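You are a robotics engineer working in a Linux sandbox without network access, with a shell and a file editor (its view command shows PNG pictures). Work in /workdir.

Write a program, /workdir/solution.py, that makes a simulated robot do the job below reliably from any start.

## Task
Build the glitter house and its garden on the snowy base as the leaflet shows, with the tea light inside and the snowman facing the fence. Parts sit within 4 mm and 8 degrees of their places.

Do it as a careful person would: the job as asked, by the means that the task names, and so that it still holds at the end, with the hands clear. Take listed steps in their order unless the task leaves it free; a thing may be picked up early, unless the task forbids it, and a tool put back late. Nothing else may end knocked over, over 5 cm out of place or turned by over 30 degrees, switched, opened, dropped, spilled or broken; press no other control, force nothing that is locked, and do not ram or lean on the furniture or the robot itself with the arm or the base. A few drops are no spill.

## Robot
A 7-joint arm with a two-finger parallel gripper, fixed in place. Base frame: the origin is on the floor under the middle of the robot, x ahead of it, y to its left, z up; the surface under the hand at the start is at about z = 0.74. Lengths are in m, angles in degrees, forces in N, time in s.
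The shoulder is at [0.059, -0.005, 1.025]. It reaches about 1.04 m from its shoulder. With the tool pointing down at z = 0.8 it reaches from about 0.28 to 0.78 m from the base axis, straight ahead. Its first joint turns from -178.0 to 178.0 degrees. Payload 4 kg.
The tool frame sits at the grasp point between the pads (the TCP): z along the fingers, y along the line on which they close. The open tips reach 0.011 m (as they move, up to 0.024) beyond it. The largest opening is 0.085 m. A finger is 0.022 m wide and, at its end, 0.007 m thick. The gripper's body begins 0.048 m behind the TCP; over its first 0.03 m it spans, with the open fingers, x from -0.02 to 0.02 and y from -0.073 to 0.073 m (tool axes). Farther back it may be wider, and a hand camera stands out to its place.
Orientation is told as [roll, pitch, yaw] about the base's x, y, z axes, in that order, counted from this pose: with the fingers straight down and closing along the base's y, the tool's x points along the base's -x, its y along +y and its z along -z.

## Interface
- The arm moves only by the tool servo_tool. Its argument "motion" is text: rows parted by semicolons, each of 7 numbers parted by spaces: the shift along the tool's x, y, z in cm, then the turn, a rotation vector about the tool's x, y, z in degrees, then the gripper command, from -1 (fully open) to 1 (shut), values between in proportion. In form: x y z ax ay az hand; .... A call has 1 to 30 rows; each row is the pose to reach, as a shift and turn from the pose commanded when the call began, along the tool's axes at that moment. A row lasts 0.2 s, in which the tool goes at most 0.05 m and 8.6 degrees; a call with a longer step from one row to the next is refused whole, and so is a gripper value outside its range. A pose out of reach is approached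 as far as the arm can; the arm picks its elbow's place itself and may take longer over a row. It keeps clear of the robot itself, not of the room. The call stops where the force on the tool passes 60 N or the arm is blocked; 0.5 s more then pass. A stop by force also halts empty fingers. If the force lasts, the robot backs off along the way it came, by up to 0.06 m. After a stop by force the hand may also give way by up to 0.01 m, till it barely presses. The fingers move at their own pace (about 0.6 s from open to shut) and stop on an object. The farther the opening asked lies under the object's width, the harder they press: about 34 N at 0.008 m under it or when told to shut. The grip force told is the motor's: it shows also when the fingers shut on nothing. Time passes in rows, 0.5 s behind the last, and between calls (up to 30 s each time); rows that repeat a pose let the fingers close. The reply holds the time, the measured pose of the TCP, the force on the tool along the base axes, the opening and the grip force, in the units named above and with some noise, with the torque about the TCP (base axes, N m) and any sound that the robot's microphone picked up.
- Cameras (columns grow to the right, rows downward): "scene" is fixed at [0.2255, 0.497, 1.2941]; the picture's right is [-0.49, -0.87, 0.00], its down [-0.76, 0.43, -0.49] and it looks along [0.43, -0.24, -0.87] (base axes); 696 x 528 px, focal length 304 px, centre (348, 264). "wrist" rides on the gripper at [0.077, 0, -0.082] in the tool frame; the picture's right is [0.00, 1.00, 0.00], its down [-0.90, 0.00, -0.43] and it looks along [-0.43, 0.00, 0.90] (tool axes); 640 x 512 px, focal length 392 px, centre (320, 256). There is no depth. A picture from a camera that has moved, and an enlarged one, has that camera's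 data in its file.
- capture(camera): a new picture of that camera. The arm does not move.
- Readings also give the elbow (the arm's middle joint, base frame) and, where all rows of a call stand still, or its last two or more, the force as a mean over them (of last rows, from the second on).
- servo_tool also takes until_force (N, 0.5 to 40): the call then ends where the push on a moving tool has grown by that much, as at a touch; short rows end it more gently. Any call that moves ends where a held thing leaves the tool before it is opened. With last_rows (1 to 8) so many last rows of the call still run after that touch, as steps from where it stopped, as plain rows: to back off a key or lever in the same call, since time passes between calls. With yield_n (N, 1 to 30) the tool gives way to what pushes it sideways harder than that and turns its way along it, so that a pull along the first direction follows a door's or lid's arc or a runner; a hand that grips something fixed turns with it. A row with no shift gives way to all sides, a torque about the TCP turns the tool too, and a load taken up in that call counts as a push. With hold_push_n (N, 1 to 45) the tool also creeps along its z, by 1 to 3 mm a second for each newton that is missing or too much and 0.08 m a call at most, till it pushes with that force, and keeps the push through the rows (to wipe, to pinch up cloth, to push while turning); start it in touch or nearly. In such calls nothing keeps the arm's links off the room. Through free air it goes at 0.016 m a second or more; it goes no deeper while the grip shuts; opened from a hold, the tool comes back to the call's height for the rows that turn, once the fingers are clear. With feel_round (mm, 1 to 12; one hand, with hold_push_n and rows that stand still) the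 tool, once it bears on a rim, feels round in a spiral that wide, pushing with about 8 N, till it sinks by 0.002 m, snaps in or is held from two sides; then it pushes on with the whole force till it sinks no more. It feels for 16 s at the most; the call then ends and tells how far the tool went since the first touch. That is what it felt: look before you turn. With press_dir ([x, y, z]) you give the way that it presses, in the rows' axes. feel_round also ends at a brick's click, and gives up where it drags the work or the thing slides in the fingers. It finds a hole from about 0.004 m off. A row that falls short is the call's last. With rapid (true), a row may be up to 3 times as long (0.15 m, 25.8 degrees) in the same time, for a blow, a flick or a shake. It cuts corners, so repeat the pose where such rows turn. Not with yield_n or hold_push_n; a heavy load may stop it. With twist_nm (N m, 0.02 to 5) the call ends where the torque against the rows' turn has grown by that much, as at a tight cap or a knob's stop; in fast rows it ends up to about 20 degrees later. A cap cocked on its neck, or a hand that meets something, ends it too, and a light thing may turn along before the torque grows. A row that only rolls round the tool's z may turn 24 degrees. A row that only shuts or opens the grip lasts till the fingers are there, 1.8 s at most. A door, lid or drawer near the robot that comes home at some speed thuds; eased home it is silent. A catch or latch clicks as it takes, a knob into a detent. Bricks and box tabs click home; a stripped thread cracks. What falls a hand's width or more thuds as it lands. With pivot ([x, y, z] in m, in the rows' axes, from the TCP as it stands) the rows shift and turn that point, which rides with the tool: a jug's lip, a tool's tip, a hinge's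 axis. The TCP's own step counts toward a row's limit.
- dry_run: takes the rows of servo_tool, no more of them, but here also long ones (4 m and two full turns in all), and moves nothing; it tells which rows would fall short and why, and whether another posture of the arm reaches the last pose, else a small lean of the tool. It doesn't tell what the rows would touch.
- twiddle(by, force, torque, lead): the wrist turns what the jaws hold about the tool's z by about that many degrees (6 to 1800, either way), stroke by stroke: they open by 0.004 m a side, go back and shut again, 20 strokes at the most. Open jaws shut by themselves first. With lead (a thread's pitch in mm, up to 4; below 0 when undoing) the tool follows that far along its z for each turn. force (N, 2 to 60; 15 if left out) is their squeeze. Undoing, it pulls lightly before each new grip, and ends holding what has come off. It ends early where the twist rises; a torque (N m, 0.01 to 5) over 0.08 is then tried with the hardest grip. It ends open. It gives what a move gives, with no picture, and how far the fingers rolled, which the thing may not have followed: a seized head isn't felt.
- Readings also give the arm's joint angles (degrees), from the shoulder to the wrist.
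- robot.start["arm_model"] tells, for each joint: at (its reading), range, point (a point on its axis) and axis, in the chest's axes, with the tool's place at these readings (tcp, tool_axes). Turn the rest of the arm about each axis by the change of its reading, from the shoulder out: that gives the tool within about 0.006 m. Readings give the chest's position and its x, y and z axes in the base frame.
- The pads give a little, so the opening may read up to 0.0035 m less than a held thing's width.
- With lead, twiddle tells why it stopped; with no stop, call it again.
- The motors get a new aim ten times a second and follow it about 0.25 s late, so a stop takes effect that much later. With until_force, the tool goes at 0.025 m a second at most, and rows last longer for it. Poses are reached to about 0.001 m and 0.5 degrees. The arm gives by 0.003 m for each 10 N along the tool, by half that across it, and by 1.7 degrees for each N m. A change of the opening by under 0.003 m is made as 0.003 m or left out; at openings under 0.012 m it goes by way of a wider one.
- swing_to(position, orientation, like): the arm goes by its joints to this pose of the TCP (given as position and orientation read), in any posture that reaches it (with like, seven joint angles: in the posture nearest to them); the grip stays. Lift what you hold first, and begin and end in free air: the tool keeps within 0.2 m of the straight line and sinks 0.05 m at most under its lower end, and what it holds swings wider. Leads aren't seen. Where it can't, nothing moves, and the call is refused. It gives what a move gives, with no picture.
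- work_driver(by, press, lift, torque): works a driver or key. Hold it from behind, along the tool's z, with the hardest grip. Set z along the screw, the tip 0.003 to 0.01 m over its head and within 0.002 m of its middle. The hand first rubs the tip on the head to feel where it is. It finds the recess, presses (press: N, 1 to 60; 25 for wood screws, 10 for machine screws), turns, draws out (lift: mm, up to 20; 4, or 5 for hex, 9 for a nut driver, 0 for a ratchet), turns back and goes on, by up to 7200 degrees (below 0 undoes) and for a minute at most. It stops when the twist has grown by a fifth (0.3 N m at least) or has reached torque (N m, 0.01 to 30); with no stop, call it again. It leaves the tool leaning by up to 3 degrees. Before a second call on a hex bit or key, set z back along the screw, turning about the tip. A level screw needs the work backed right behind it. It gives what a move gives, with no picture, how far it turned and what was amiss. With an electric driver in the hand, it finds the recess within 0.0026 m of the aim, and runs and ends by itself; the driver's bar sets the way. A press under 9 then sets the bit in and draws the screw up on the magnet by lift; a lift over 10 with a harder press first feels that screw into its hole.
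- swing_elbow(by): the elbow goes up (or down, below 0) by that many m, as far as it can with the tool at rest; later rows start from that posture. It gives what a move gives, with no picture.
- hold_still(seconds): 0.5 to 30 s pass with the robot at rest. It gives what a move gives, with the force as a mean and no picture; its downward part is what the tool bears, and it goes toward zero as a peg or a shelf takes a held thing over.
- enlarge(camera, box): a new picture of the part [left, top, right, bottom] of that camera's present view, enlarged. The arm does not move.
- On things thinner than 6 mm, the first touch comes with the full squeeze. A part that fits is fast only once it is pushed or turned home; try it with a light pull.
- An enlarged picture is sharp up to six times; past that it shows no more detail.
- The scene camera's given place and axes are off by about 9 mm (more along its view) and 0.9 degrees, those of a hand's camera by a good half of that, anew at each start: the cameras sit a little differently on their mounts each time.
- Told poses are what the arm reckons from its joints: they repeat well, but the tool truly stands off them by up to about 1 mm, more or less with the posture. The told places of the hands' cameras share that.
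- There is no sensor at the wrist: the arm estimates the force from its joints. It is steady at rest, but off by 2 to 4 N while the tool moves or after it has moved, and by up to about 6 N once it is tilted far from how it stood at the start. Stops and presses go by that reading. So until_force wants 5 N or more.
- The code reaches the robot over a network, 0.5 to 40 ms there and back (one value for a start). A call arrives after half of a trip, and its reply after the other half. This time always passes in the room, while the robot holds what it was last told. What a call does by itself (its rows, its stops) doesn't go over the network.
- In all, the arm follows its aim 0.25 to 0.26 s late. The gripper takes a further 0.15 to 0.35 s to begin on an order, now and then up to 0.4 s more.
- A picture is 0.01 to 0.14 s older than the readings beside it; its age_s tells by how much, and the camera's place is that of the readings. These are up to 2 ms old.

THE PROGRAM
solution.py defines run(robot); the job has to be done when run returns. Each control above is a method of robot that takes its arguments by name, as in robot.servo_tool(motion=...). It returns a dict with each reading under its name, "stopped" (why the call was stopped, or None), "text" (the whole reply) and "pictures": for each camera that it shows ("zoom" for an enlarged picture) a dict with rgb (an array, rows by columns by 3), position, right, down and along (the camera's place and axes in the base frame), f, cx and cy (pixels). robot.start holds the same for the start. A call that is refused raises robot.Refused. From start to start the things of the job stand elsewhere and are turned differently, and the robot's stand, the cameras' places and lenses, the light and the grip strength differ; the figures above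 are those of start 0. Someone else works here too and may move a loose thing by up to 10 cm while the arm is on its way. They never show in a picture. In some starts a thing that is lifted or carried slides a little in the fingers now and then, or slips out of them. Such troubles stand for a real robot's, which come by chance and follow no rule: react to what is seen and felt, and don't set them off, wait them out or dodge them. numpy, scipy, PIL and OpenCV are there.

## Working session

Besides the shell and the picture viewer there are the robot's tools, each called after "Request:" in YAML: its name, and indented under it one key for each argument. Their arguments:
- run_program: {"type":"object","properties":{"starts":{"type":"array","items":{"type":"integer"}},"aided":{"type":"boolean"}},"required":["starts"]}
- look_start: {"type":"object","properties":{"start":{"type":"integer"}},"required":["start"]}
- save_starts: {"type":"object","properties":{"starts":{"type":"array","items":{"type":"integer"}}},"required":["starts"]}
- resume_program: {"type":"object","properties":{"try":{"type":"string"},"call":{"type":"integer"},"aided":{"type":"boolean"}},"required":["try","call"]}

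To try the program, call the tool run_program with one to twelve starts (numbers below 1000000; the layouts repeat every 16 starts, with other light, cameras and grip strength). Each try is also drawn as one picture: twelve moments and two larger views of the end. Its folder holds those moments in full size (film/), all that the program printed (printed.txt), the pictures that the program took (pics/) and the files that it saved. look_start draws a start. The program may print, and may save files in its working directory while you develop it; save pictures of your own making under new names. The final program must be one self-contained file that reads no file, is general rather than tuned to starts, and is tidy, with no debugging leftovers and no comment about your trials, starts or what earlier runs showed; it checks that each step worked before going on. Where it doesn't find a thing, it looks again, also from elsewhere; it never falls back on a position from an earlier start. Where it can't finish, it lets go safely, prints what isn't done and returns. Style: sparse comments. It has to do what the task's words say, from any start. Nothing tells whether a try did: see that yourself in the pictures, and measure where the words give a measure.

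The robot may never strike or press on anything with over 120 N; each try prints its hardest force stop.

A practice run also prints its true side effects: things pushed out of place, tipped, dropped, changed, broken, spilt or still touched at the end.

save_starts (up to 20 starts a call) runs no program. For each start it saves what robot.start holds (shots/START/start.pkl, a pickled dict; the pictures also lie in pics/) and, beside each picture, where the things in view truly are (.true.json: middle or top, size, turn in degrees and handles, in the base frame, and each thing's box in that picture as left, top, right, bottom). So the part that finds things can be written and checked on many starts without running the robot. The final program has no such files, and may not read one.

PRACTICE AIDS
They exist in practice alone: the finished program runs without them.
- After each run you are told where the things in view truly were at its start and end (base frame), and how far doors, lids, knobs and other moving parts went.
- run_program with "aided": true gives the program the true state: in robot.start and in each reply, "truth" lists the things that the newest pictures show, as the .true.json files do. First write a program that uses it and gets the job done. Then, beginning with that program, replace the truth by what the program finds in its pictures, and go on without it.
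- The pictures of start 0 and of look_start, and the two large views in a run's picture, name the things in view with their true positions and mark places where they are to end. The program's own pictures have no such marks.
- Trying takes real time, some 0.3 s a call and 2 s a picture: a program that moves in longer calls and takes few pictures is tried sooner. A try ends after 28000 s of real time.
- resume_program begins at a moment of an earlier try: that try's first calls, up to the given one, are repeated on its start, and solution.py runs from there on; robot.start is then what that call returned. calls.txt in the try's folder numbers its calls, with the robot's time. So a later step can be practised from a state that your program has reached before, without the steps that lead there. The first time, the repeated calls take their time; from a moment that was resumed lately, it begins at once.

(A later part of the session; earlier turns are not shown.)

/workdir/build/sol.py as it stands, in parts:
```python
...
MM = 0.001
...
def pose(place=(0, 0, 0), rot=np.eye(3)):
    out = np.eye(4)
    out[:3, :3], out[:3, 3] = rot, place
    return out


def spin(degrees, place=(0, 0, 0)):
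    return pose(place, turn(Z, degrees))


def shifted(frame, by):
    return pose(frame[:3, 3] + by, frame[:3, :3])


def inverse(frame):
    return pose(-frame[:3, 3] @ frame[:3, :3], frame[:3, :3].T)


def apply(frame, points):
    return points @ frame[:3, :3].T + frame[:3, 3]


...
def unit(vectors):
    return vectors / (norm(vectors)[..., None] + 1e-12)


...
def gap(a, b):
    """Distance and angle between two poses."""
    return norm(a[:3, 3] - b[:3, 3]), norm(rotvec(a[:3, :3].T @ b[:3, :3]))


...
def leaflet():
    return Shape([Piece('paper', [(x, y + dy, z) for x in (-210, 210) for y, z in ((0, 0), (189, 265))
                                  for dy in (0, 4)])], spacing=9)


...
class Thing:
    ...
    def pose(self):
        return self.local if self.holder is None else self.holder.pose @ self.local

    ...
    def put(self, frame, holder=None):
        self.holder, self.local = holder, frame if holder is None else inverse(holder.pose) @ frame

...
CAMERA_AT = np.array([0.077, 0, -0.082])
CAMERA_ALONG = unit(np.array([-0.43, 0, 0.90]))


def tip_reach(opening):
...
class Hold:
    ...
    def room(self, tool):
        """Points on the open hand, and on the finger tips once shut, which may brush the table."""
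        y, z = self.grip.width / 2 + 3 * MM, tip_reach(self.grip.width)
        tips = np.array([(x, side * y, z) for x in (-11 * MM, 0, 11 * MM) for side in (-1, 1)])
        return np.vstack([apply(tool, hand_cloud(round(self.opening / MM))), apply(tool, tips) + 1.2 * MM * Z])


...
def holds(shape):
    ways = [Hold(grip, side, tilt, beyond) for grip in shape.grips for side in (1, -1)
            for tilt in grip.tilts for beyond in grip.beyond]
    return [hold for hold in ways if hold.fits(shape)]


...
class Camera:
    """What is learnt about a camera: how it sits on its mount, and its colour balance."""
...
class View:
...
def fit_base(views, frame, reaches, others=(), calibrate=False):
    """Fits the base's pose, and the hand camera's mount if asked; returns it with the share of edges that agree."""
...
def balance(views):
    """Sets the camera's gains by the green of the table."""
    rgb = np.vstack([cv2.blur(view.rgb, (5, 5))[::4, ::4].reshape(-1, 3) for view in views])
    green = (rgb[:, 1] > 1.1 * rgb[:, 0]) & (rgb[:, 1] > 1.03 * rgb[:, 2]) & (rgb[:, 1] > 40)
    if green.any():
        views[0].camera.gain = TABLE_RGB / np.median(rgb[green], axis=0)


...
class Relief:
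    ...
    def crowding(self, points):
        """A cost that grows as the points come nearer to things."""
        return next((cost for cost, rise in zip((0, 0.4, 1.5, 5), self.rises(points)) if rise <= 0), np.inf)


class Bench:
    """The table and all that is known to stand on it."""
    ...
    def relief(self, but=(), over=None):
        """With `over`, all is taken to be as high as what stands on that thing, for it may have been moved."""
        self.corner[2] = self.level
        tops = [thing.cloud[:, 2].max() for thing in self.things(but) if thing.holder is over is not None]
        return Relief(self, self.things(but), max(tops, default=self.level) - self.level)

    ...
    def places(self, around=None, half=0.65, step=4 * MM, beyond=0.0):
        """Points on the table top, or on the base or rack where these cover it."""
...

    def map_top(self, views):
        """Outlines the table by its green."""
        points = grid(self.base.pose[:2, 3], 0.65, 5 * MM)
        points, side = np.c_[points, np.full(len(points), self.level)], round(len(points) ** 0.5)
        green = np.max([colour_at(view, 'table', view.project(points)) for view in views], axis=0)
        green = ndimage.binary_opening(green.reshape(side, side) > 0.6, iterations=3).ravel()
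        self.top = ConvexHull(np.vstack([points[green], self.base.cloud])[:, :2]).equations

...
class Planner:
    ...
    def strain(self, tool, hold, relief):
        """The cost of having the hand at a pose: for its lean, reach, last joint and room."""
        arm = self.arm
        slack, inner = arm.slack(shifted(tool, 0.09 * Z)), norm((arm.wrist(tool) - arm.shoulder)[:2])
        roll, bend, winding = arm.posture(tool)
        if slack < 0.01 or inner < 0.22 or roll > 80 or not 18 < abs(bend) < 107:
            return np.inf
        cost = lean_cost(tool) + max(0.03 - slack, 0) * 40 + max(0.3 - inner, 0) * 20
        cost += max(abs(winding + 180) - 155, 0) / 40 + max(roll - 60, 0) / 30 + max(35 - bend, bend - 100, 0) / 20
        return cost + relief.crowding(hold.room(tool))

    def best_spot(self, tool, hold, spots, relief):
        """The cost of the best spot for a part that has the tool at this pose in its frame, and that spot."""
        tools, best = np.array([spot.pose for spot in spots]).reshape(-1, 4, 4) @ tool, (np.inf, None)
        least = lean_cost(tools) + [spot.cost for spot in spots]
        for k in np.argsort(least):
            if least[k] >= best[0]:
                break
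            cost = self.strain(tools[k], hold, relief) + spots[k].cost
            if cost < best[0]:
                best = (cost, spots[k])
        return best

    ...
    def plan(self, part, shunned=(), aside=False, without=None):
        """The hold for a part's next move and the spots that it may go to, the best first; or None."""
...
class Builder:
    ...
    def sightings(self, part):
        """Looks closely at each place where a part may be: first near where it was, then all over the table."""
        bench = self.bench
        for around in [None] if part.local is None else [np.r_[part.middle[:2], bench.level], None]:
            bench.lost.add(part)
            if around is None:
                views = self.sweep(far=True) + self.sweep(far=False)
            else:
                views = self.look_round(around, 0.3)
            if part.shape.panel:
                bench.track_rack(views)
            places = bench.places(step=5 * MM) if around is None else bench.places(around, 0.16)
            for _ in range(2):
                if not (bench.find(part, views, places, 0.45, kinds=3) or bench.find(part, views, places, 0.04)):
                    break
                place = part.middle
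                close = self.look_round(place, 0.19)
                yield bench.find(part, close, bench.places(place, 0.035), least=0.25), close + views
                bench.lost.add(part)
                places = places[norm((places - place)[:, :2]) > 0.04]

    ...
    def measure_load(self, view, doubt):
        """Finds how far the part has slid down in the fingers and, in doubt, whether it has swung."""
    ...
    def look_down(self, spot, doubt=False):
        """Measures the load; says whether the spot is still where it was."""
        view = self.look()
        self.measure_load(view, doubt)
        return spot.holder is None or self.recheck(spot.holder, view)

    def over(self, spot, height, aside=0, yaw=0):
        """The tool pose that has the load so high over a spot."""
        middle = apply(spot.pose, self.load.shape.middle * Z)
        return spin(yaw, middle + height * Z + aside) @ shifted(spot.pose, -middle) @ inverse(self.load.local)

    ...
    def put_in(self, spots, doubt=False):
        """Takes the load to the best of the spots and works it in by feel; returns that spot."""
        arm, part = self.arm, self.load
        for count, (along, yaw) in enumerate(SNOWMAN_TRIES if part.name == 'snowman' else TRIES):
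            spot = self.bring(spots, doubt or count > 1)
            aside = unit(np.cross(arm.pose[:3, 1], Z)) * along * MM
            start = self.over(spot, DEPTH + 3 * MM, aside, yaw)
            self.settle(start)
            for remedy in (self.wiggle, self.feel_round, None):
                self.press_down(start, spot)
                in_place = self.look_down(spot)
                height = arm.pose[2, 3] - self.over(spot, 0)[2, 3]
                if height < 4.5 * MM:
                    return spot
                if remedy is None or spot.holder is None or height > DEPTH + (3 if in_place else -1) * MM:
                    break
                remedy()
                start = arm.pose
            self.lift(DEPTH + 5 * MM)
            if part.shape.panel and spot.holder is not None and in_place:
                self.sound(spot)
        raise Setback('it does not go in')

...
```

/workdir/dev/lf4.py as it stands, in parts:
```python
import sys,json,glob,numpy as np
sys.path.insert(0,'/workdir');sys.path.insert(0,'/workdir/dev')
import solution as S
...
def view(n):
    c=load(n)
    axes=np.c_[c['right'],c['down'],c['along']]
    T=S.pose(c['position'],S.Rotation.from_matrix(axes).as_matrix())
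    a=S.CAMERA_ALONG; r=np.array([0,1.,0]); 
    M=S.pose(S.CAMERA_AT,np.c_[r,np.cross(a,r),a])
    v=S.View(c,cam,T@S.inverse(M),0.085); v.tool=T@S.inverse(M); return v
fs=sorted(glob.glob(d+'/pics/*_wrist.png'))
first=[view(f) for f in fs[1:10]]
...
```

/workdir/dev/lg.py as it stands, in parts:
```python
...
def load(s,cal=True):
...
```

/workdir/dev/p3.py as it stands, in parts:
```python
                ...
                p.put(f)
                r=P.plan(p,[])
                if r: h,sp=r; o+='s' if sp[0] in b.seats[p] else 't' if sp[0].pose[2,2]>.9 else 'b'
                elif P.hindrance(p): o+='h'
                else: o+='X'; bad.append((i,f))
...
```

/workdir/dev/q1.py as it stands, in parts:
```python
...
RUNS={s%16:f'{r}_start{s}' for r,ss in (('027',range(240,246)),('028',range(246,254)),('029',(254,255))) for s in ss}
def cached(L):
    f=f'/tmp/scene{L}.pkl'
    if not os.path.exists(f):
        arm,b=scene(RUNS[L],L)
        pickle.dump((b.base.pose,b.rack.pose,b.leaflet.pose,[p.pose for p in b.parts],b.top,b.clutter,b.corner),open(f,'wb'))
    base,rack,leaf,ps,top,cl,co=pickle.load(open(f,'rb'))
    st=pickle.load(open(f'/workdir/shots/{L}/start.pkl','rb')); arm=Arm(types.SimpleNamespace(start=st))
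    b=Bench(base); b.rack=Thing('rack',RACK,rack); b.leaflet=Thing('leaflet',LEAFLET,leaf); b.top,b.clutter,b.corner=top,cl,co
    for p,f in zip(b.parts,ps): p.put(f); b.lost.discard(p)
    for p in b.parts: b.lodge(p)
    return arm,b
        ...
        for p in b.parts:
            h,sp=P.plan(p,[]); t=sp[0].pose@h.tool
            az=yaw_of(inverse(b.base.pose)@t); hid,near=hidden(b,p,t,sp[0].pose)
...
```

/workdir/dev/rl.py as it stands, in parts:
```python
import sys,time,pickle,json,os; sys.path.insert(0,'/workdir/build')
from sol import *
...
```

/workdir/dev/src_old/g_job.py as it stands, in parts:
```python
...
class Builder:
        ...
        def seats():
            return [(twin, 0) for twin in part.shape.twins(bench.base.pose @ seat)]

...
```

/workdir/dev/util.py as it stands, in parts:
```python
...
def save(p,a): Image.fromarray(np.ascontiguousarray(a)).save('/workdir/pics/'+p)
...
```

```bash
cd /workdir && python3 - <<'E'
import re
p='src/b_arm.py'; s=open(p).read()
s=s.replace("""CAMERA_ALONG = unit(np.array([-0.43, 0, 0.90]))
""","""CAMERA_ALONG = unit(np.array([-0.43, 0, 0.90]))
BEFORE_LENS = np.linspace(CAMERA_AT, CAMERA_AT + 0.02 * CAMERA_ALONG, 5)
""")
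open(p,'w').write(s)
p='src/f_plan.py'; s=open(p).read()
s=s.replace('''for its lean, reach, last joint and room."""''','''for its lean, reach, last joint, room and view."""''')
s=s.replace("""        return cost + relief.crowding(hold.room(tool))
""","""        return cost + relief.crowding(hold.room(tool)) + min(relief.crowding(apply(tool, BEFORE_LENS)), 2)
""")
open(p,'w').write(s)
p='dev/q1.py'; s=open(p).read()
s=s.replace("def cached","RUNS[13]='022_start237'\ndef cached")
s=s.replace("            h,sp=P.plan(p,[]); t=","            r=P.plan(p,[])\n            if r is None: o.append('NONE '+p.name); p.put(b.seats[p][0].pose,b.base); continue\n            h,sp=r; t=")
open(p,'w').write(s)
E
rm -f /tmp/scene13.pkl; cd dev; python3 q1.py 13 14 15 | tee -a /tmp/q_old.txt; cd ..; cat src/*.py > build/sol.py; cd dev; (python3 q1.py 0 1 2 3 4 5 6 7 > /tmp/qa.txt 2>&1 &  python3 q1.py 8 9 10 11 12 13 14 15 > /tmp/qb.txt 2>&1; wait); cat /tmp/qa.txt /tmp/qb.txt > /tmp/q_new.txt; cat > qd.py <<'E'
def rd(f): return {l.split()[0]:l.split(' ',1)[1].strip().split(' | ') for l in open(f) if l[0].isdigit()}
a,b=rd('/tmp/q_old.txt'),rd('/tmp/q_new.txt')
for k in b:
    print(k,[(x,y) for x,y in zip(a[k],b[k]) if x!=y], [y for y in b[k] if y.startswith('sno')])
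E
python3 qd.py
```

```text
13 0/0,0 | 9/9,180 | 9/9,90 | 0/0,90 | 0/0,180 | 0/0,90 | blu 0/0 az0 h0.4 n21 | gol 0/0 az180 h0.0 n38 | gre 0/0 az165 h0.0 n43 | pre 0/0 az90 h0.0 n45 | sno 0/0 az149 h0.6 n8 | lam 20/20 az14 h0.0 n67 | fen 0/0 az90 h0.0 n38 | fen 0/0 az180 h0.0 n65 BESIDE [[297.0, 48.0]]
14 NONE tea light | NONE window gable | NONE low wall | NONE low wall | NONE door gable | 0/0,90 | blu 0/0 az179 h0.0 n125 | gol 0/0 az-60 h0.0 n117 | gre 0/0 az-15 h0.0 n86 | pre 0/0 az90 h0.0 n45 | sno 0/0 az-30 h0.0 n84 | lam 0/0 az0 h0.1 n53 | fen 0/0 az90 h0.0 n38 | fen 0/0 az179 h0.0 n65 BESIDE []
15 NONE tea light | NONE window gable | NONE low wall | NONE low wall | NONE door gable | 10/10,90 | blu 19/19 az14 h0.0 n49 | gol 9/9 az-59 h0.0 n106 | gre 20/20 az135 h0.0 n78 | pre 10/10 az90 h0.0 n57 | sno 0/0 az-30 h0.0 n84 | lam 0/0 az180 h0.0 n134 | fen 0/0 az90 h0.0 n38 | fen 0/0 az180 h0.0 n65 BESIDE []
0 [('blu 0/0 az0 h0.4 n21', 'blu 0/0 az180 h0.0 n129'), ('sno 0/0 az149 h0.6 n8', 'sno 0/0 az-30 h0.0 n84')] ['sno 0/0 az-30 h0.0 n84']
1 [('10/10,29', '10/10,180'), ('sno 0/0 az149 h0.6 n8', 'sno 0/0 az-30 h0.0 n84')] ['sno 0/0 az-30 h0.0 n84']
2 [] ['sno 0/0 az-30 h0.0 n84']
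3 [('blu 0/0 az0 h0.4 n21', 'blu 0/0 az180 h0.0 n125'), ('sno 0/0 az150 h0.6 n8', 'sno 0/0 az-29 h0.0 n84')] ['sno 0/0 az-29 h0.0 n84']
4 [] ['sno 0/0 az-30 h0.0 n84']
5 [('blu 10/10 az0 h0.0 n32', 'blu 10/10 az180 h0.0 n110'), ('pre 10/10 az90 h0.0 n57', 'pre 10/10 az90 h0.5 n32')] ['sno 0/0 az-30 h0.0 n84']
6 [('gol 0/0 az180 h0.0 n38', 'gol 0/0 az0 h0.0 n140')] ['sno 0/0 az-30 h0.0 n84']
7 [('blu 0/0 az-180 h0.0 n125', 'blu 0/0 az180 h0.0 n125')] ['sno 0/0 az-30 h0.0 n84']
8 [('blu 0/0 az180 h0.0 n131', 'blu 0/0 az-180 h0.0 n131')] ['sno 0/0 az-30 h0.0 n84']
9 [('blu 0/0 az0 h0.4 n21', 'blu 0/0 az180 h0.0 n131'), ('pre 0/0 az-90 h0.0 n89', 'pre 9/9 az90 h0.5 n32')] ['sno 0/0 az-30 h0.0 n84']
10 [('blu 0/0 az0 h0.4 n21', 'blu 0/0 az180 h0.0 n129')] ['sno 0/0 az-29 h0.0 n84']
11 [('blu 0/0 az0 h0.4 n21', 'blu 0/0 az180 h0.0 n126'), ('gre 9/9 az-149 h0.0 n24', 'gre 9/9 az30 h0.0 n110'), ('sno 0/0 az150 h0.6 n8', 'sno 0/0 az-30 h0.0 n84')] ['sno 0/0 az-30 h0.0 n84']
12 [('gol 0/0 az180 h0.0 n38', 'gol 0/0 az0 h0.0 n113')] ['sno 0/0 az-30 h0.0 n84']
13 [('blu 0/0 az0 h0.4 n21', 'blu 0/0 az180 h0.0 n125'), ('sno 0/0 az149 h0.6 n8', 'sno 0/0 az-30 h0.0 n84')] ['sno 0/0 az-30 h0.0 n84']
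14 [] ['sno 0/0 az-30 h0.0 n84']
15 [] ['sno 0/0 az-30 h0.0 n84']
```

```bash
cd /workdir && python3 - <<'E'
p='src/f_plan.py'; s=open(p).read()
s=s.replace('''for its lean, reach, last joint, room and view."""''','''for its lean, reach, last joint and room."""''')
s=s.replace("""        return cost + relief.crowding(hold.room(tool)) + min(relief.crowding(apply(tool, BEFORE_LENS)), 2)
""","""        return cost + relief.crowding(hold.room(tool))
""")
s=s.replace("""            cost = self.strain(tools[k], hold, relief) + spots[k].cost
""","""            screened = min(relief.crowding(apply(tools[k], BEFORE_LENS)), 2)
            cost = self.strain(tools[k], hold, relief) + spots[k].cost + screened
""")
open(p,'w').write(s)
p='dev/q1.py'; s=open(p).read()
s=s.replace("RUNS[13]='022_start237'","RUNS.update({13:'022_start237',14:'022_start238',15:'022_start239'})")
open(p,'w').write(s)
E
rm -f /tmp/scene14.pkl /tmp/scene15.pkl; cat dev/src_h/*.py > build/sol.py; cd dev;  python3 q1.py 14 15 | tee -a /tmp/q_old.txt; cd ..; cat src/*.py > build/sol.py; cd dev; (python3 q1.py 0 1 2 3 4 5 6 7 > /tmp/qa.txt 2>&1 &  python3 q1.py 8 9 10 11 12 13 14 15 > /tmp/qb.txt 2>&1; wait); cat /tmp/qa.txt /tmp/qb.txt > /tmp/q_new.txt; python3 qd.py
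```

```text
14 0/0,0 | 0/0,0 | 9/9,90 | 0/0,90 | 0/0,180 | 0/0,90 | blu 0/0 az0 h0.4 n21 | gol 0/0 az0 h0.0 n101 | gre 0/0 az165 h0.0 n43 | pre 30/30 az0 h0.0 n95 | sno 0/0 az-30 h0.0 n84 | lam 0/0 az180 h0.0 n134 | fen 0/0 az90 h0.0 n38 | fen 0/0 az180 h0.0 n65 BESIDE []
15 9/9,-135 | 20/20,90 | 9/9,89 | 9/9,89 | 10/10,90 | 10/10,90 | blu 29/29 az-165 h0.0 n72 | gol 9/9 az45 h0.0 n99 | gre 20/20 az135 h0.0 n78 | pre 0/0 az90 h0.0 n45 | sno 0/0 az-30 h0.0 n84 | lam 0/0 az-180 h0.0 n134 | fen 0/0 az90 h0.0 n38 | fen 0/0 az-180 h0.0 n65 BESIDE []
0 [('blu 0/0 az0 h0.4 n21', 'blu 0/0 az180 h0.0 n129'), ('sno 0/0 az149 h0.6 n8', 'sno 0/0 az-30 h0.0 n84')] ['sno 0/0 az-30 h0.0 n84']
1 [('sno 0/0 az149 h0.6 n8', 'sno 0/0 az-30 h0.0 n84')] ['sno 0/0 az-30 h0.0 n84']
2 [] ['sno 0/0 az-30 h0.0 n84']
3 [('blu 0/0 az0 h0.4 n21', 'blu 0/0 az180 h0.0 n125'), ('sno 0/0 az150 h0.6 n8', 'sno 0/0 az-29 h0.0 n84')] ['sno 0/0 az-29 h0.0 n84']
4 [] ['sno 0/0 az-30 h0.0 n84']
5 [('blu 10/10 az0 h0.0 n32', 'blu 10/10 az180 h0.0 n110')] ['sno 0/0 az-30 h0.0 n84']
6 [] ['sno 0/0 az-30 h0.0 n84']
7 [('blu 0/0 az-180 h0.0 n125', 'blu 0/0 az180 h0.0 n125')] ['sno 0/0 az-30 h0.0 n84']
8 [('blu 0/0 az180 h0.0 n131', 'blu 0/0 az-180 h0.0 n131')] ['sno 0/0 az-30 h0.0 n84']
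9 [('blu 0/0 az0 h0.4 n21', 'blu 0/0 az180 h0.0 n131')] ['sno 0/0 az-30 h0.0 n84']
10 [('blu 0/0 az0 h0.4 n21', 'blu 0/0 az180 h0.0 n129')] ['sno 0/0 az-29 h0.0 n84']
11 [('blu 0/0 az0 h0.4 n21', 'blu 0/0 az180 h0.0 n126'), ('gre 9/9 az-149 h0.0 n24', 'gre 9/9 az30 h0.0 n110'), ('sno 0/0 az150 h0.6 n8', 'sno 0/0 az-30 h0.0 n84')] ['sno 0/0 az-30 h0.0 n84']
12 [] ['sno 0/0 az-30 h0.0 n84']
13 [('blu 0/0 az0 h0.4 n21', 'blu 0/0 az180 h0.0 n125'), ('sno 0/0 az149 h0.6 n8', 'sno 0/0 az-30 h0.0 n84')] ['sno 0/0 az-30 h0.0 n84']
14 [('blu 0/0 az0 h0.4 n21', 'blu 0/0 az180 h0.0 n125')] ['sno 0/0 az-30 h0.0 n84']
15 [] ['sno 0/0 az-30 h0.0 n84']
```

```bash
cd /workdir && python3 - <<'E'
import json,numpy as np,solution as S
L=S.spin(-47.4,(0.5372,0.525,0.7393))
for n in (363,366,369,398,401,404,409,412,415):
    j=json.load(open(f'runs/038_start333/pics/{n}_wrist.json'))
    p,a=np.array(j['position']),np.array(j['along'])
    print(n,(S.apply(S.inverse(L),p+0.19*a)*1e3).round(),'cam',(S.apply(S.inverse(L),p)*1e3).round(),(a@L[:3,:3]).round(2))
E
```

```text
363 [-20.   5.  30.] cam [ 31.   4. 213.] [-0.27  0.   -0.96]
366 [-20.   2.  21.] cam [-50.  43. 204.] [ 0.16 -0.21 -0.96]
369 [-21.  21.  21.] cam [-37. -64. 190.] [ 0.09  0.45 -0.89]
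398 [-184.   15.   20.] cam [-127.    7.  201.] [-0.3   0.04 -0.95]
401 [-179.    3.   13.] cam [-217.   36.  196.] [ 0.2  -0.18 -0.96]
404 [-187.   29.   13.] cam [-180.  -72.  174.] [-0.04  0.53 -0.85]
409 [206. 184. 197.] cam [242.  74. 349.] [-0.19  0.57 -0.8 ]
412 [203. 163. 139.] cam [175. 146. 327.] [ 0.15  0.09 -0.99]
415 [207. 198. 202.] cam [156.  46. 303.] [ 0.27  0.8  -0.53]
```

```bash
cd /workdir && python3 - <<'E'
p='src/e_bench.py'; s=open(p).read()
s=s.replace('''    def map_top(self, views):
''','''    def before_leaflet(self, places):
        """Those of the places that are neither under nor behind the leaflet."""
        if self.leaflet is None:
            return places
        x, y, _ = apply(inverse(self.leaflet.pose), places).T
        return places[(abs(x) > 0.22) | (y < -8 * MM)]

    def map_top(self, views):
''')
open(p,'w').write(s)
p='src/g_job.py'; s=open(p).read()
s=s.replace('''            places = bench.places(step=5 * MM) if around is None else bench.places(around, 0.16)
''','''            places = bench.before_leaflet(bench.places(step=5 * MM) if around is None else bench.places(around, 0.16))
''')
s=s.replace('''                in_place = self.look_down(spot)
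                height = arm.pose[2, 3] - self.over(spot, 0)[2, 3]
                if height < 4.5 * MM:
''','''                in_place = self.look_down(spot, doubt=remedy is None)
                height = arm.pose[2, 3] - self.over(spot, 0)[2, 3]
                if height < 4.5 * MM and gap(part.pose, spot.pose)[1] < 20:
''')
open(p,'w').write(s)
E
cat src/*.py > build/sol.py; diff <(cat dev/src_h/*.py) build/sol.py; cat > dev/sw.py <<'E'
import sys,glob,types,pickle
sys.path.insert(0,'/workdir/build');sys.path.insert(0,'/workdir/dev')
from sol import *
from util import load
def setup(d,bx,by,bt):
    cam=Camera()
    def view(n,op=0.085):
        c=load(n); T=pose(c['position'],Rotation.from_matrix(np.c_[c['right'],c['down'],c['along']]).as_matrix())
        M=pose(CAMERA_AT,np.c_[Y,np.cross(CAMERA_ALONG,Y),CAMERA_ALONG]); return View(c,cam,T@inverse(M),op)
    first=[view(f) for f in sorted(glob.glob(d+'/pics/*_wrist.png'))[1:10]]; balance(first)
    base,_=fit_base(first,spin(bt,(bx/1e3,by/1e3,0.74)),(9,7,5,4,3,2),calibrate=True)
    return Bench(base),view
for d,b3,pics in (('runs/038_start333',(418,423,-47),((328,9),(331,0),(472,0))),('runs/037_start323',(518,397,-43),((366,0),))):
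  b,view=setup(d,*b3)
  for p in b.parts[:11]: p.put(b.seats[p][0].pose,b.base); b.lost.discard(p)
  p=b.parts[10]; seat=b.seats[p][0].pose
  for n,up in pics:
    v=view(f'{d}/pics/{n}_wrist.png',0.0235); tool=v.hand[0].pose
    B=Builder.__new__(Builder); B.bench=b; B.arm=types.SimpleNamespace(pose=tool); B.load=p
    at=shifted(seat,up*MM*Z)
    B.hold=min(holds(p.shape),key=lambda h:(lambda g:g[0]*1e3+g[1])(gap(at@h.tool,tool)))
    for doubt in (False,True):
        p.put(at,B.arm); B.measure_load(v,doubt); print(d[-3:],n,doubt,np.round(np.multiply(gap(p.pose,seat),(1e3,1)),1))
E
python3 dev/sw.py
```

```text
427a428
> BEFORE_LENS = np.linspace(CAMERA_AT, CAMERA_AT + 0.02 * CAMERA_ALONG, 5)
1177a1179,1185
>     def before_leaflet(self, places):
>         """Those of the places that are neither under nor behind the leaflet."""
>         if self.leaflet is None:
>             return places
>         x, y, _ = apply(inverse(self.leaflet.pose), places).T
>         return places[(abs(x) > 0.22) | (y < -8 * MM)]
> 
1416c1424,1425
<             cost = self.strain(tools[k], hold, relief) + spots[k].cost
---
>             screened = min(relief.crowding(apply(tools[k], BEFORE_LENS)), 2)
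>             cost = self.strain(tools[k], hold, relief) + spots[k].cost + screened
1700c1709
<             places = bench.places(step=5 * MM) if around is None else bench.places(around, 0.16)
---
>             places = bench.before_leaflet(bench.places(step=5 * MM) if around is None else bench.places(around, 0.16))
2020c2029
<                 in_place = self.look_down(spot)
---
>                 in_place = self.look_down(spot, doubt=remedy is None)
2022c2031
<                 if height < 4.5 * MM:
---
>                 if height < 4.5 * MM and gap(part.pose, spot.pose)[1] < 20:
333 328 False [10.1  0.3]
333 328 True [9.4 2.9]
333 331 False [0. 0.]
333 331 True [0. 0.]
333 472 False [1.  1.4]
333 472 True [1.  1.3]
323 366 False [0.8 2.4]
323 366 True [1.9 2.5]
```

```bash
cd /workdir && python3 - <<'E'
p='src/g_job.py'; s=open(p).read()
s=s.replace("self.look_down(spot, doubt=remedy is None)","self.look_down(spot)").replace("if height < 4.5 * MM and gap(part.pose, spot.pose)[1] < 20:","if height < 4.5 * MM:")
open(p,'w').write(s)
E
dev/build.sh final; cp solution.py dev/final_4.py; diff dev/final_3.py solution.py; awk 'length>120' solution.py; cd dev; python3 - <<'E'
from q1 import *
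for L in range(16):
    arm,b=cached(L); P=b.places(step=.005); Q=b.before_leaflet(P)
    m=np.array([p.middle for p in b.parts]); print(L,len(P),len(Q),len(b.before_leaflet(m)),end=' | ')
E
ls -ld --time-style=full-iso ../runs/037_start322 ../runs/037_start327 ../runs/038_start328 ../runs/038_start335; cat score.py
```

```text
427a428
> BEFORE_LENS = np.linspace(CAMERA_AT, CAMERA_AT + 0.02 * CAMERA_ALONG, 5)
1177a1179,1185
>     def before_leaflet(self, places):
>         """Those of the places that are neither under nor behind the leaflet."""
>         if self.leaflet is None:
>             return places
>         x, y, _ = apply(inverse(self.leaflet.pose), places).T
>         return places[(abs(x) > 0.22) | (y < -8 * MM)]
> 
1416c1424,1425
<             cost = self.strain(tools[k], hold, relief) + spots[k].cost
---
>             screened = min(relief.crowding(apply(tools[k], BEFORE_LENS)), 2)
>             cost = self.strain(tools[k], hold, relief) + spots[k].cost + screened
1700c1709
<             places = bench.places(step=5 * MM) if around is None else bench.places(around, 0.16)
---
>             places = bench.before_leaflet(bench.places(step=5 * MM) if around is None else bench.places(around, 0.16))
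0 21287 17787 14 | 1 21986 18363 14 | 2 20528 17743 14 | 3 21321 17572 14 | 4 21661 18123 14 | 5 18898 16631 14 | 6 20528 17384 14 | 7 21438 17998 14 | 8 22236 18534 14 | 9 19245 16179 14 | 10 21169 18115 14 | 11 20973 17492 14 | 12 21932 18751 14 | 13 21048 17213 14 | 14 22704 18901 14 | 15 19420 16554 14 | drwxr-xr-x 4 agent agent 4096 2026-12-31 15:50:42.484679416 +0000 ../runs/037_start322
drwxr-xr-x 4 agent agent 4096 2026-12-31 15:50:33.848679101 +0000 ../runs/037_start327
drwxr-xr-x 4 agent agent 4096 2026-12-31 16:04:23.804709435 +0000 ../runs/038_start328
drwxr-xr-x 4 agent agent 4096 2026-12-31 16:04:34.896709840 +0000 ../runs/038_start335
"""stdin: lines 'START name x y z turn; ...' in a compact form (first entry = base)."""
import sys, numpy as np
S={'fence':([(-72,-58),(22,-58)],765,180),'door':([(-25,-2)],792,360),'win':([(-25,58)],792,180),'wall':([(-55.5,28),(5.5,28)],774,90),
   'green':([(56,48)],791,0),'gold':([(88,8)],783,0),'blue':([(-92,46)],776,0),'snow':([(40,-18)],776,360),'lamp':([(-88,-16)],781,0),
   'pres':([(86,-50)],760,90),'roof':([(-25,28)],830,180),'tea':([(-25,28)],767,0)}
for line in sys.stdin:
    if not line.strip(): continue
    s,rest=line.split(None,1); items=[i.split() for i in rest.split(';')]
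    bx,by,bt=map(float,items[0]); c,sn=np.cos(np.radians(bt)),np.sin(np.radians(bt)); out=[]
    for n,x,y,z,*t in items[1:]:
        dx,dy=float(x)-bx,float(y)-by; p=np.array([c*dx+sn*dy,-sn*dx+c*dy]); seats,zz,f=S[n]
        d=min(np.hypot(*(p-q)) for q in np.array(seats)); a=((float(t[0])-bt+f/2)%f-f/2) if f else 0
        out.append((np.hypot(d,float(z)-zz),abs(a),n))
    w=max(out); wa=max(out,key=lambda o:o[1])
    print(s,len(out),'parts; worst %.1f mm (%s), %.0f deg (%s)'%(w[0],w[2],wa[1],wa[2]))
```

Request:
run_program:
  starts: [336,337,339,347,349,350]

```text
start 336: the program ran to its end; ended at 607 s after 378 calls; force stops 0; side effects: none; picture: runs/039_start336/film.png
truly, at the start (base frame, m): snowy base middle [0.491, 0.457, 0.749], turned -41.0 degrees; picket fence middle [0.192, 0.49, 0.765], turned -43.0 degrees; picket fence middle [0.223, 0.524, 0.765], turned -43.0 degrees; low wall middle [0.255, 0.557, 0.774], turned -43.0 degrees; low wall middle [0.286, 0.591, 0.774], turned -43.0 degrees; door gable middle [0.318, 0.624, 0.792], turned -43.0 degrees; window gable middle [0.349, 0.658, 0.792], turned -43.0 degrees; battery tea light middle [0.281, 0.404, 0.76], turned -148.0 degrees; green tree middle [0.489, 0.164, 0.785], turned -125.0 degrees; gold tree middle [0.663, 0.22, 0.777], turned -135.0 degrees; blue tree middle [0.357, 0.43, 0.77], turned 43.0 degrees; snowman figure middle [0.645, 0.376, 0.77], turned 165.0 degrees; model lamp post middle [0.39, 0.242, 0.775], turned -78.0 degrees; tiny present middle [0.449, 0.295, 0.754], turned 55.0 degrees; red roof middle [0.693, 0.308, 0.774], turned -54.0 degrees; wall stand middle [0.271, 0.574, 0.749], turned -43.0 degrees
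truly, at the end (base frame, m): snowy base middle [0.492, 0.458, 0.749], turned -41.0 degrees; picket fence middle [0.47, 0.4, 0.765], turned -41.0 degrees; picket fence middle [0.399, 0.462, 0.765], turned -41.0 degrees; door gable middle [0.471, 0.473, 0.792], turned -41.0 degrees; green tree middle [0.566, 0.457, 0.791], turned -106.0 degrees; gold tree middle [0.563, 0.405, 0.783], turned -176.0 degrees; blue tree middle [0.452, 0.553, 0.776], turned 47.0 degrees; snowman figure middle [0.51, 0.418, 0.776], turned -43.0 degrees; model lamp post middle [0.415, 0.504, 0.781], turned -119.0 degrees; tiny present middle [0.523, 0.363, 0.76], turned 48.0 degrees; red roof middle [0.492, 0.496, 0.83], turned -42.0 degrees; glitter house leaflet middle [0.632, 0.59, 0.873], turned -45.0 degrees; wall stand middle [0.269, 0.573, 0.749], turned -43.0 degrees
The house and its garden are built.

start 337: the program ran to its end; ended at 627 s after 375 calls; force stops 0; side effects: none; picture: runs/039_start337/film.png
truly, at the start (base frame, m): snowy base middle [0.406, 0.317, 0.749], turned -136.0 degrees; picket fence middle [0.174, 0.416, 0.765], turned -57.0 degrees; picket fence middle [0.212, 0.441, 0.765], turned -57.0 degrees; low wall middle [0.251, 0.466, 0.774], turned -57.0 degrees; low wall middle [0.29, 0.491, 0.774], turned -57.0 degrees; door gable middle [0.328, 0.516, 0.792], turned -57.0 degrees; window gable middle [0.367, 0.541, 0.792], turned -57.0 degrees; battery tea light middle [0.668, 0.085, 0.76], turned 32.0 degrees; green tree middle [0.524, 0.428, 0.785], turned 0.0 degrees; gold tree middle [0.695, 0.2, 0.777], turned 126.0 degrees; blue tree middle [0.601, 0.16, 0.77], turned 142.0 degrees; snowman figure middle [0.454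, 0.172, 0.77], turned 3.0 degrees; model lamp post middle [0.511, 0.166, 0.775], turned 71.0 degrees; tiny present middle [0.568, 0.097, 0.754], turned -59.0 degrees; red roof middle [0.6, 0.267, 0.774], turned 45.0 degrees; wall stand middle [0.27, 0.478, 0.749], turned -57.0 degrees
truly, at the end (base frame, m): snowy base middle [0.406, 0.318, 0.749], turned -136.0 degrees; picket fence middle [0.35, 0.345, 0.765], turned -137.0 degrees; picket fence middle [0.418, 0.41, 0.765], turned -136.0 degrees; door gable middle [0.423, 0.336, 0.792], turned -137.0 degrees; green tree middle [0.399, 0.244, 0.791], turned -3.0 degrees; gold tree middle [0.348, 0.251, 0.783], turned 155.0 degrees; blue tree middle [0.504, 0.348, 0.776], turned 170.0 degrees; snowman figure middle [0.364, 0.303, 0.776], turned -138.0 degrees; model lamp post middle [0.458, 0.39, 0.781], turned 130.0 degrees; tiny present middle [0.309, 0.295, 0.76], turned 44.0 degrees; red roof middle [0.443, 0.315, 0.83], turned -137.0 degrees; wall stand middle [0.27, 0.478, 0.749], turned -57.0 degrees; glitter house leaflet middle [0.631, 0.525, 0.873], turned -45.0 degrees
The house and its garden are built.

start 339: the program ran to its end; ended at 766 s after 453 calls; force stops 0; side effects: none; picture: runs/039_start339/film.png
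truly, at the start (base frame, m): snowy base middle [0.518, 0.397, 0.749], turned -43.0 degrees; picket fence middle [0.277, 0.4, 0.765], turned -39.0 degrees; picket fence middle [0.306, 0.436, 0.765], turned -39.0 degrees; low wall middle [0.335, 0.471, 0.774], turned -39.0 degrees; low wall middle [0.364, 0.507, 0.774], turned -39.0 degrees; door gable middle [0.394, 0.543, 0.792], turned -39.0 degrees; window gable middle [0.423, 0.578, 0.792], turned -39.0 degrees; battery tea light middle [0.351, 0.289, 0.76], turned -79.0 degrees; green tree middle [0.574, 0.088, 0.785], turned 111.0 degrees; gold tree middle [0.579, 0.005, 0.777], turned 110.0 degrees; blue tree middle [0.518, 0.188, 0.77], turned 165.0 degrees; snowman figure middle [0.515, 0.105, 0.77], turned 144.0 degrees; model lamp post middle [0.623, 0.052, 0.775], turned -88.0 degrees; tiny present middle [0.857, 0.269, 0.754], turned -133.0 degrees; red roof middle [0.66, 0.242, 0.774], turned -150.0 degrees; wall stand middle [0.35, 0.489, 0.749], turned -39.0 degrees
truly, at the end (base frame, m): snowy base middle [0.518, 0.397, 0.749], turned -43.0 degrees; picket fence middle [0.495, 0.34, 0.765], turned -43.0 degrees; picket fence middle [0.426, 0.403, 0.765], turned -43.0 degrees; door gable middle [0.499, 0.412, 0.792], turned -43.0 degrees; green tree middle [0.592, 0.394, 0.791], turned 143.0 degrees; gold tree middle [0.588, 0.343, 0.783], turned 67.0 degrees; blue tree middle [0.482, 0.494, 0.776], turned 60.0 degrees; snowman figure middle [0.536, 0.357, 0.776], turned -44.0 degrees; model lamp post middle [0.443, 0.445, 0.781], turned 79.0 degrees; tiny present middle [0.548, 0.302, 0.76], turned 137.0 degrees; red roof middle [0.52, 0.436, 0.83], turned -43.0 degrees; glitter house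 leaflet middle [0.68, 0.538, 0.873], turned -42.0 degrees; wall stand middle [0.351, 0.49, 0.749], turned -39.0 degrees
blue tree: it slipped out of the fingers
The house and its garden are built.

start 347: the program ran to its end; ended at 625 s after 371 calls; force stops 0; side effects: none; picture: runs/039_start347/film.png
truly, at the start (base frame, m): snowy base middle [0.505, 0.473, 0.749], turned -29.0 degrees; picket fence middle [0.233, 0.531, 0.765], turned -48.0 degrees; picket fence middle [0.267, 0.562, 0.765], turned -48.0 degrees; low wall middle [0.301, 0.593, 0.774], turned -48.0 degrees; low wall middle [0.335, 0.624, 0.774], turned -48.0 degrees; door gable middle [0.369, 0.655, 0.792], turned -48.0 degrees; window gable middle [0.403, 0.686, 0.792], turned -48.0 degrees; battery tea light middle [0.423, 0.295, 0.76], turned 154.0 degrees; green tree middle [0.694, 0.193, 0.785], turned -164.0 degrees; gold tree middle [0.598, 0.183, 0.777], turned -114.0 degrees; blue tree middle [0.522, 0.182, 0.77], turned -46.0 degrees; snowman figure middle [0.498, 0.235, 0.77], turned -165.0 degrees; model lamp post middle [0.391, 0.368, 0.775], turned -7.0 degrees; tiny present middle [0.582, 0.099, 0.754], turned 81.0 degrees; red roof middle [0.718, 0.336, 0.774], turned -51.0 degrees; wall stand middle [0.318, 0.608, 0.749], turned -48.0 degrees
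truly, at the end (base frame, m): snowy base middle [0.505, 0.472, 0.749], turned -29.0 degrees; picket fence middle [0.496, 0.411, 0.765], turned -28.0 degrees; picket fence middle [0.414, 0.456, 0.765], turned -29.0 degrees; door gable middle [0.482, 0.482, 0.792], turned -29.0 degrees; green tree middle [0.577, 0.488, 0.791], turned -130.0 degrees; gold tree middle [0.586, 0.437, 0.783], turned 112.0 degrees; blue tree middle [0.447, 0.557, 0.776], turned -14.0 degrees; snowman figure middle [0.532, 0.437, 0.776], turned -29.0 degrees; model lamp post middle [0.42, 0.5, 0.781], turned -21.0 degrees; tiny present middle [0.557, 0.387, 0.76], turned -28.0 degrees; red roof middle [0.497, 0.509, 0.83], turned -28.0 degrees; glitter house leaflet middle [0.678, 0.614, 0.873], turned -44.0 degrees; wall stand middle [0.318, 0.61, 0.749], turned -48.0 degrees
The house and its garden are built.

start 349: the program ran to its end; ended at 644 s after 398 calls; force stops 0; side effects: none; picture: runs/039_start349/film.png
truly, at the start (base frame, m): snowy base middle [0.418, 0.423, 0.749], turned -47.0 degrees; picket fence middle [0.158, 0.476, 0.765], turned -47.0 degrees; picket fence middle [0.192, 0.507, 0.765], turned -47.0 degrees; low wall middle [0.225, 0.539, 0.774], turned -47.0 degrees; low wall middle [0.259, 0.57, 0.774], turned -47.0 degrees; door gable middle [0.292, 0.602, 0.792], turned -47.0 degrees; window gable middle [0.326, 0.633, 0.792], turned -47.0 degrees; battery tea light middle [0.518, 0.196, 0.76], turned -73.0 degrees; green tree middle [0.54, 0.087, 0.785], turned 2.0 degrees; gold tree middle [0.325, 0.339, 0.777], turned -97.0 degrees; blue tree middle [0.606, 0.215, 0.77], turned 85.0 degrees; snowman figure middle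 [0.715, 0.257, 0.77], turned -67.0 degrees; model lamp post middle [0.774, 0.34, 0.775], turned 147.0 degrees; tiny present middle [0.502, 0.284, 0.754], turned 26.0 degrees; red roof middle [0.58, 0.328, 0.774], turned -47.0 degrees; wall stand middle [0.242, 0.554, 0.749], turned -47.0 degrees
truly, at the end (base frame, m): snowy base middle [0.42, 0.423, 0.749], turned -47.0 degrees; picket fence middle [0.393, 0.368, 0.765], turned -47.0 degrees; picket fence middle [0.328, 0.435, 0.765], turned -47.0 degrees; low wall middle [0.402, 0.482, 0.774], turned -137.0 degrees; door gable middle [0.398, 0.438, 0.792], turned -47.0 degrees; green tree middle [0.493, 0.416, 0.791], turned 30.0 degrees; gold tree middle [0.486, 0.365, 0.783], turned -144.0 degrees; blue tree middle [0.39, 0.521, 0.776], turned 128.0 degrees; snowman figure middle [0.434, 0.382, 0.776], turned -49.0 degrees; model lamp post middle [0.348, 0.476, 0.781], turned 101.0 degrees; tiny present middle [0.442, 0.327, 0.76], turned 43.0 degrees; red roof middle [0.423, 0.46, 0.83], turned -47.0 degrees; glitter house leaflet middle [0.602, 0.588, 0.873], turned -47.0 degrees; wall stand middle [0.242, 0.555, 0.749], turned -47.0 degrees
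The house and its garden are built.

start 350: the program ran to its end; ended at 595 s after 372 calls; force stops 0; side effects: none; picture: runs/039_start350/film.png
truly, at the start (base frame, m): snowy base middle [0.414, 0.371, 0.749], turned -45.0 degrees; picket fence middle [0.179, 0.433, 0.765], turned -45.0 degrees; picket fence middle [0.211, 0.466, 0.765], turned -45.0 degrees; low wall middle [0.243, 0.498, 0.774], turned -45.0 degrees; low wall middle [0.275, 0.531, 0.774], turned -45.0 degrees; door gable middle [0.308, 0.564, 0.792], turned -45.0 degrees; window gable middle [0.34, 0.597, 0.792], turned -45.0 degrees; battery tea light middle [0.479, 0.082, 0.76], turned 6.0 degrees; green tree middle [0.59, 0.335, 0.785], turned -98.0 degrees; gold tree middle [0.486, 0.209, 0.777], turned 27.0 degrees; blue tree middle [0.459, 0.477, 0.77], turned 127.0 degrees; snowman figure middle [0.557, 0.207, 0.77], turned 50.0 degrees; model lamp post middle [0.349, 0.267, 0.775], turned 161.0 degrees; tiny present middle [0.666, 0.138, 0.754], turned 95.0 degrees; red roof middle [0.642, 0.258, 0.774], turned -32.0 degrees; wall stand middle [0.259, 0.515, 0.749], turned -45.0 degrees
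truly, at the end (base frame, m): snowy base middle [0.414, 0.372, 0.749], turned -45.0 degrees; picket fence middle [0.388, 0.315, 0.765], turned -45.0 degrees; picket fence middle [0.322, 0.383, 0.765], turned -45.0 degrees; low wall middle [0.394, 0.431, 0.774], turned -135.0 degrees; door gable middle [0.395, 0.389, 0.792], turned -45.0 degrees; green tree middle [0.487, 0.366, 0.791], turned -84.0 degrees; gold tree middle [0.481, 0.315, 0.783], turned -18.0 degrees; blue tree middle [0.381, 0.47, 0.776], turned -143.0 degrees; snowman figure middle [0.429, 0.331, 0.776], turned -47.0 degrees; model lamp post middle [0.34, 0.423, 0.781], turned 115.0 degrees; tiny present middle [0.439, 0.276, 0.76], turned 45.0 degrees; red roof middle [0.416, 0.41, 0.83], turned -46.0 degrees; glitter house leaflet middle [0.619, 0.532, 0.873], turned -44.0 degrees; wall stand middle [0.26, 0.516, 0.749], turned -45.0 degrees
The house and its garden are built.
```

```bash
cd /workdir && python3 dev/score.py <<'E'
336 492 458 -41; fence 470 400 765 -41; fence 399 462 765 -41; door 471 473 792 -41; green 566 457 791; gold 563 405 783; blue 452 553 776; snow 510 418 776 -43; lamp 415 504 781; pres 523 363 760 48; roof 492 496 830 -42
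337 406 318 -136; fence 350 345 765 -137; fence 418 410 765 -136; door 423 336 792 -137; green 399 244 791; gold 348 251 783; blue 504 348 776; snow 364 303 776 -138; lamp 458 390 781; pres 309 295 760 44; roof 443 315 830 -137
339 518 397 -43; fence 495 340 765 -43; fence 426 403 765 -43; door 499 412 792 -43; green 592 394 791; gold 588 343 783; blue 482 494 776; snow 536 357 776 -44; lamp 443 445 781; pres 548 302 760 137; roof 520 436 830 -43
347 505 472 -29; fence 496 411 765 -28; fence 414 456 765 -29; door 482 482 792 -29; green 577 488 791; gold 586 437 783; blue 447 557 776; snow 532 437 776 -29; lamp 420 500 781; pres 557 387 760 -28; roof 497 509 830 -28
349 420 423 -47; fence 393 368 765 -47; fence 328 435 765 -47; wall 402 482 774 -137; door 398 438 792 -47; green 493 416 791; gold 486 365 783; blue 390 521 776; snow 434 382 776 -49; lamp 348 476 781; pres 442 327 760 43; roof 423 460 830 -47
350 414 372 -45; fence 388 315 765 -45; fence 322 383 765 -45; wall 394 431 774 -135; door 395 389 792 -45; green 487 366 791; gold 481 315 783; blue 381 470 776; snow 429 331 776 -47; lamp 340 423 781; pres 439 276 760 45; roof 416 410 830 -46
E
cat dev/open_house.py; python3 - <<'E'
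from PIL import Image, ImageDraw
import glob
fs=sorted(glob.glob('/workdir/runs/039_start339/pics/*_wrist.png'))
print(len(fs))
sel=[f for f in fs if 195<=int(f.split('/')[-1][:3])<=310]
W,H=320,256;cols=6
rows=(len(sel)+cols-1)//cols
im=Image.new('RGB',(cols*W,rows*H))
for k,f in enumerate(sel):
    p=Image.open(f).convert('RGB').resize((W,H))
    ImageDraw.Draw(p).text((4,4),f.split('/')[-1][:3],fill=(255,0,0))
    im.paste(p,((k%cols)*W,(k//cols)*H))
im.save('/workdir/pics/s339.png');print(len(sel))
E
```

```text
336 10 parts; worst 1.5 mm (gold), 2 deg (snow)
337 10 parts; worst 0.9 mm (door), 2 deg (snow)
339 10 parts; worst 1.9 mm (roof), 1 deg (snow)
347 10 parts; worst 1.2 mm (green), 1 deg (fence)
349 11 parts; worst 4.0 mm (door), 2 deg (snow)
350 11 parts; worst 1.1 mm (fence), 2 deg (snow)
import sys,glob,json,numpy as np,cv2
tiles=[]
for line in sys.stdin:
    s,bx,by,bt=line.split(); d=glob.glob(f'/workdir/runs/*_start{s}')[-1]; a=np.radians(float(bt))
    R=np.array([[np.cos(a),-np.sin(a),0],[np.sin(a),np.cos(a),0],[0,0,1]]); c=np.array([float(bx),float(by),775])/1e3+R@(-.025,.028,0)
    best=None
    for f in sorted(glob.glob(d+'/pics/*_wrist.json'),key=lambda f:int(f.split('/')[-1].split('_')[0])):
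        j=json.load(open(f)); v=c-j['position']; z=v@j['along']
        if not 0<z<.36: continue
        u,w=j['cx']+j['f']*(v@j['right'])/z,j['cy']+j['f']*(v@j['down'])/z; h=j['f']*.075/z
        if not(60<u<580 and 60<w<420): continue
        im=cv2.resize(cv2.getRectSubPix(cv2.imread(f[:-4]+'png'),(int(2*h),)*2,(u,w)),(320,320),interpolation=cv2.INTER_CUBIC); b,g,r=im[80:240,80:240].astype(int).transpose(2,0,1)
        if ((r>1.9*g)&(r>1.7*b)&(r>50)).mean()>.13 and best is not None and int(f.split('/')[-1].split('_')[0])>130: break
        best=im
    cv2.putText(best,s,(4,22),0,.8,(0,255,255),2); tiles.append(best)
tiles+=[tiles[0]*0]*(-len(tiles)%4)
cv2.imwrite('/workdir/pics/open_house.png',np.vstack([np.hstack(tiles[i:i+4]) for i in range(0,len(tiles),4)]))
135
27
```

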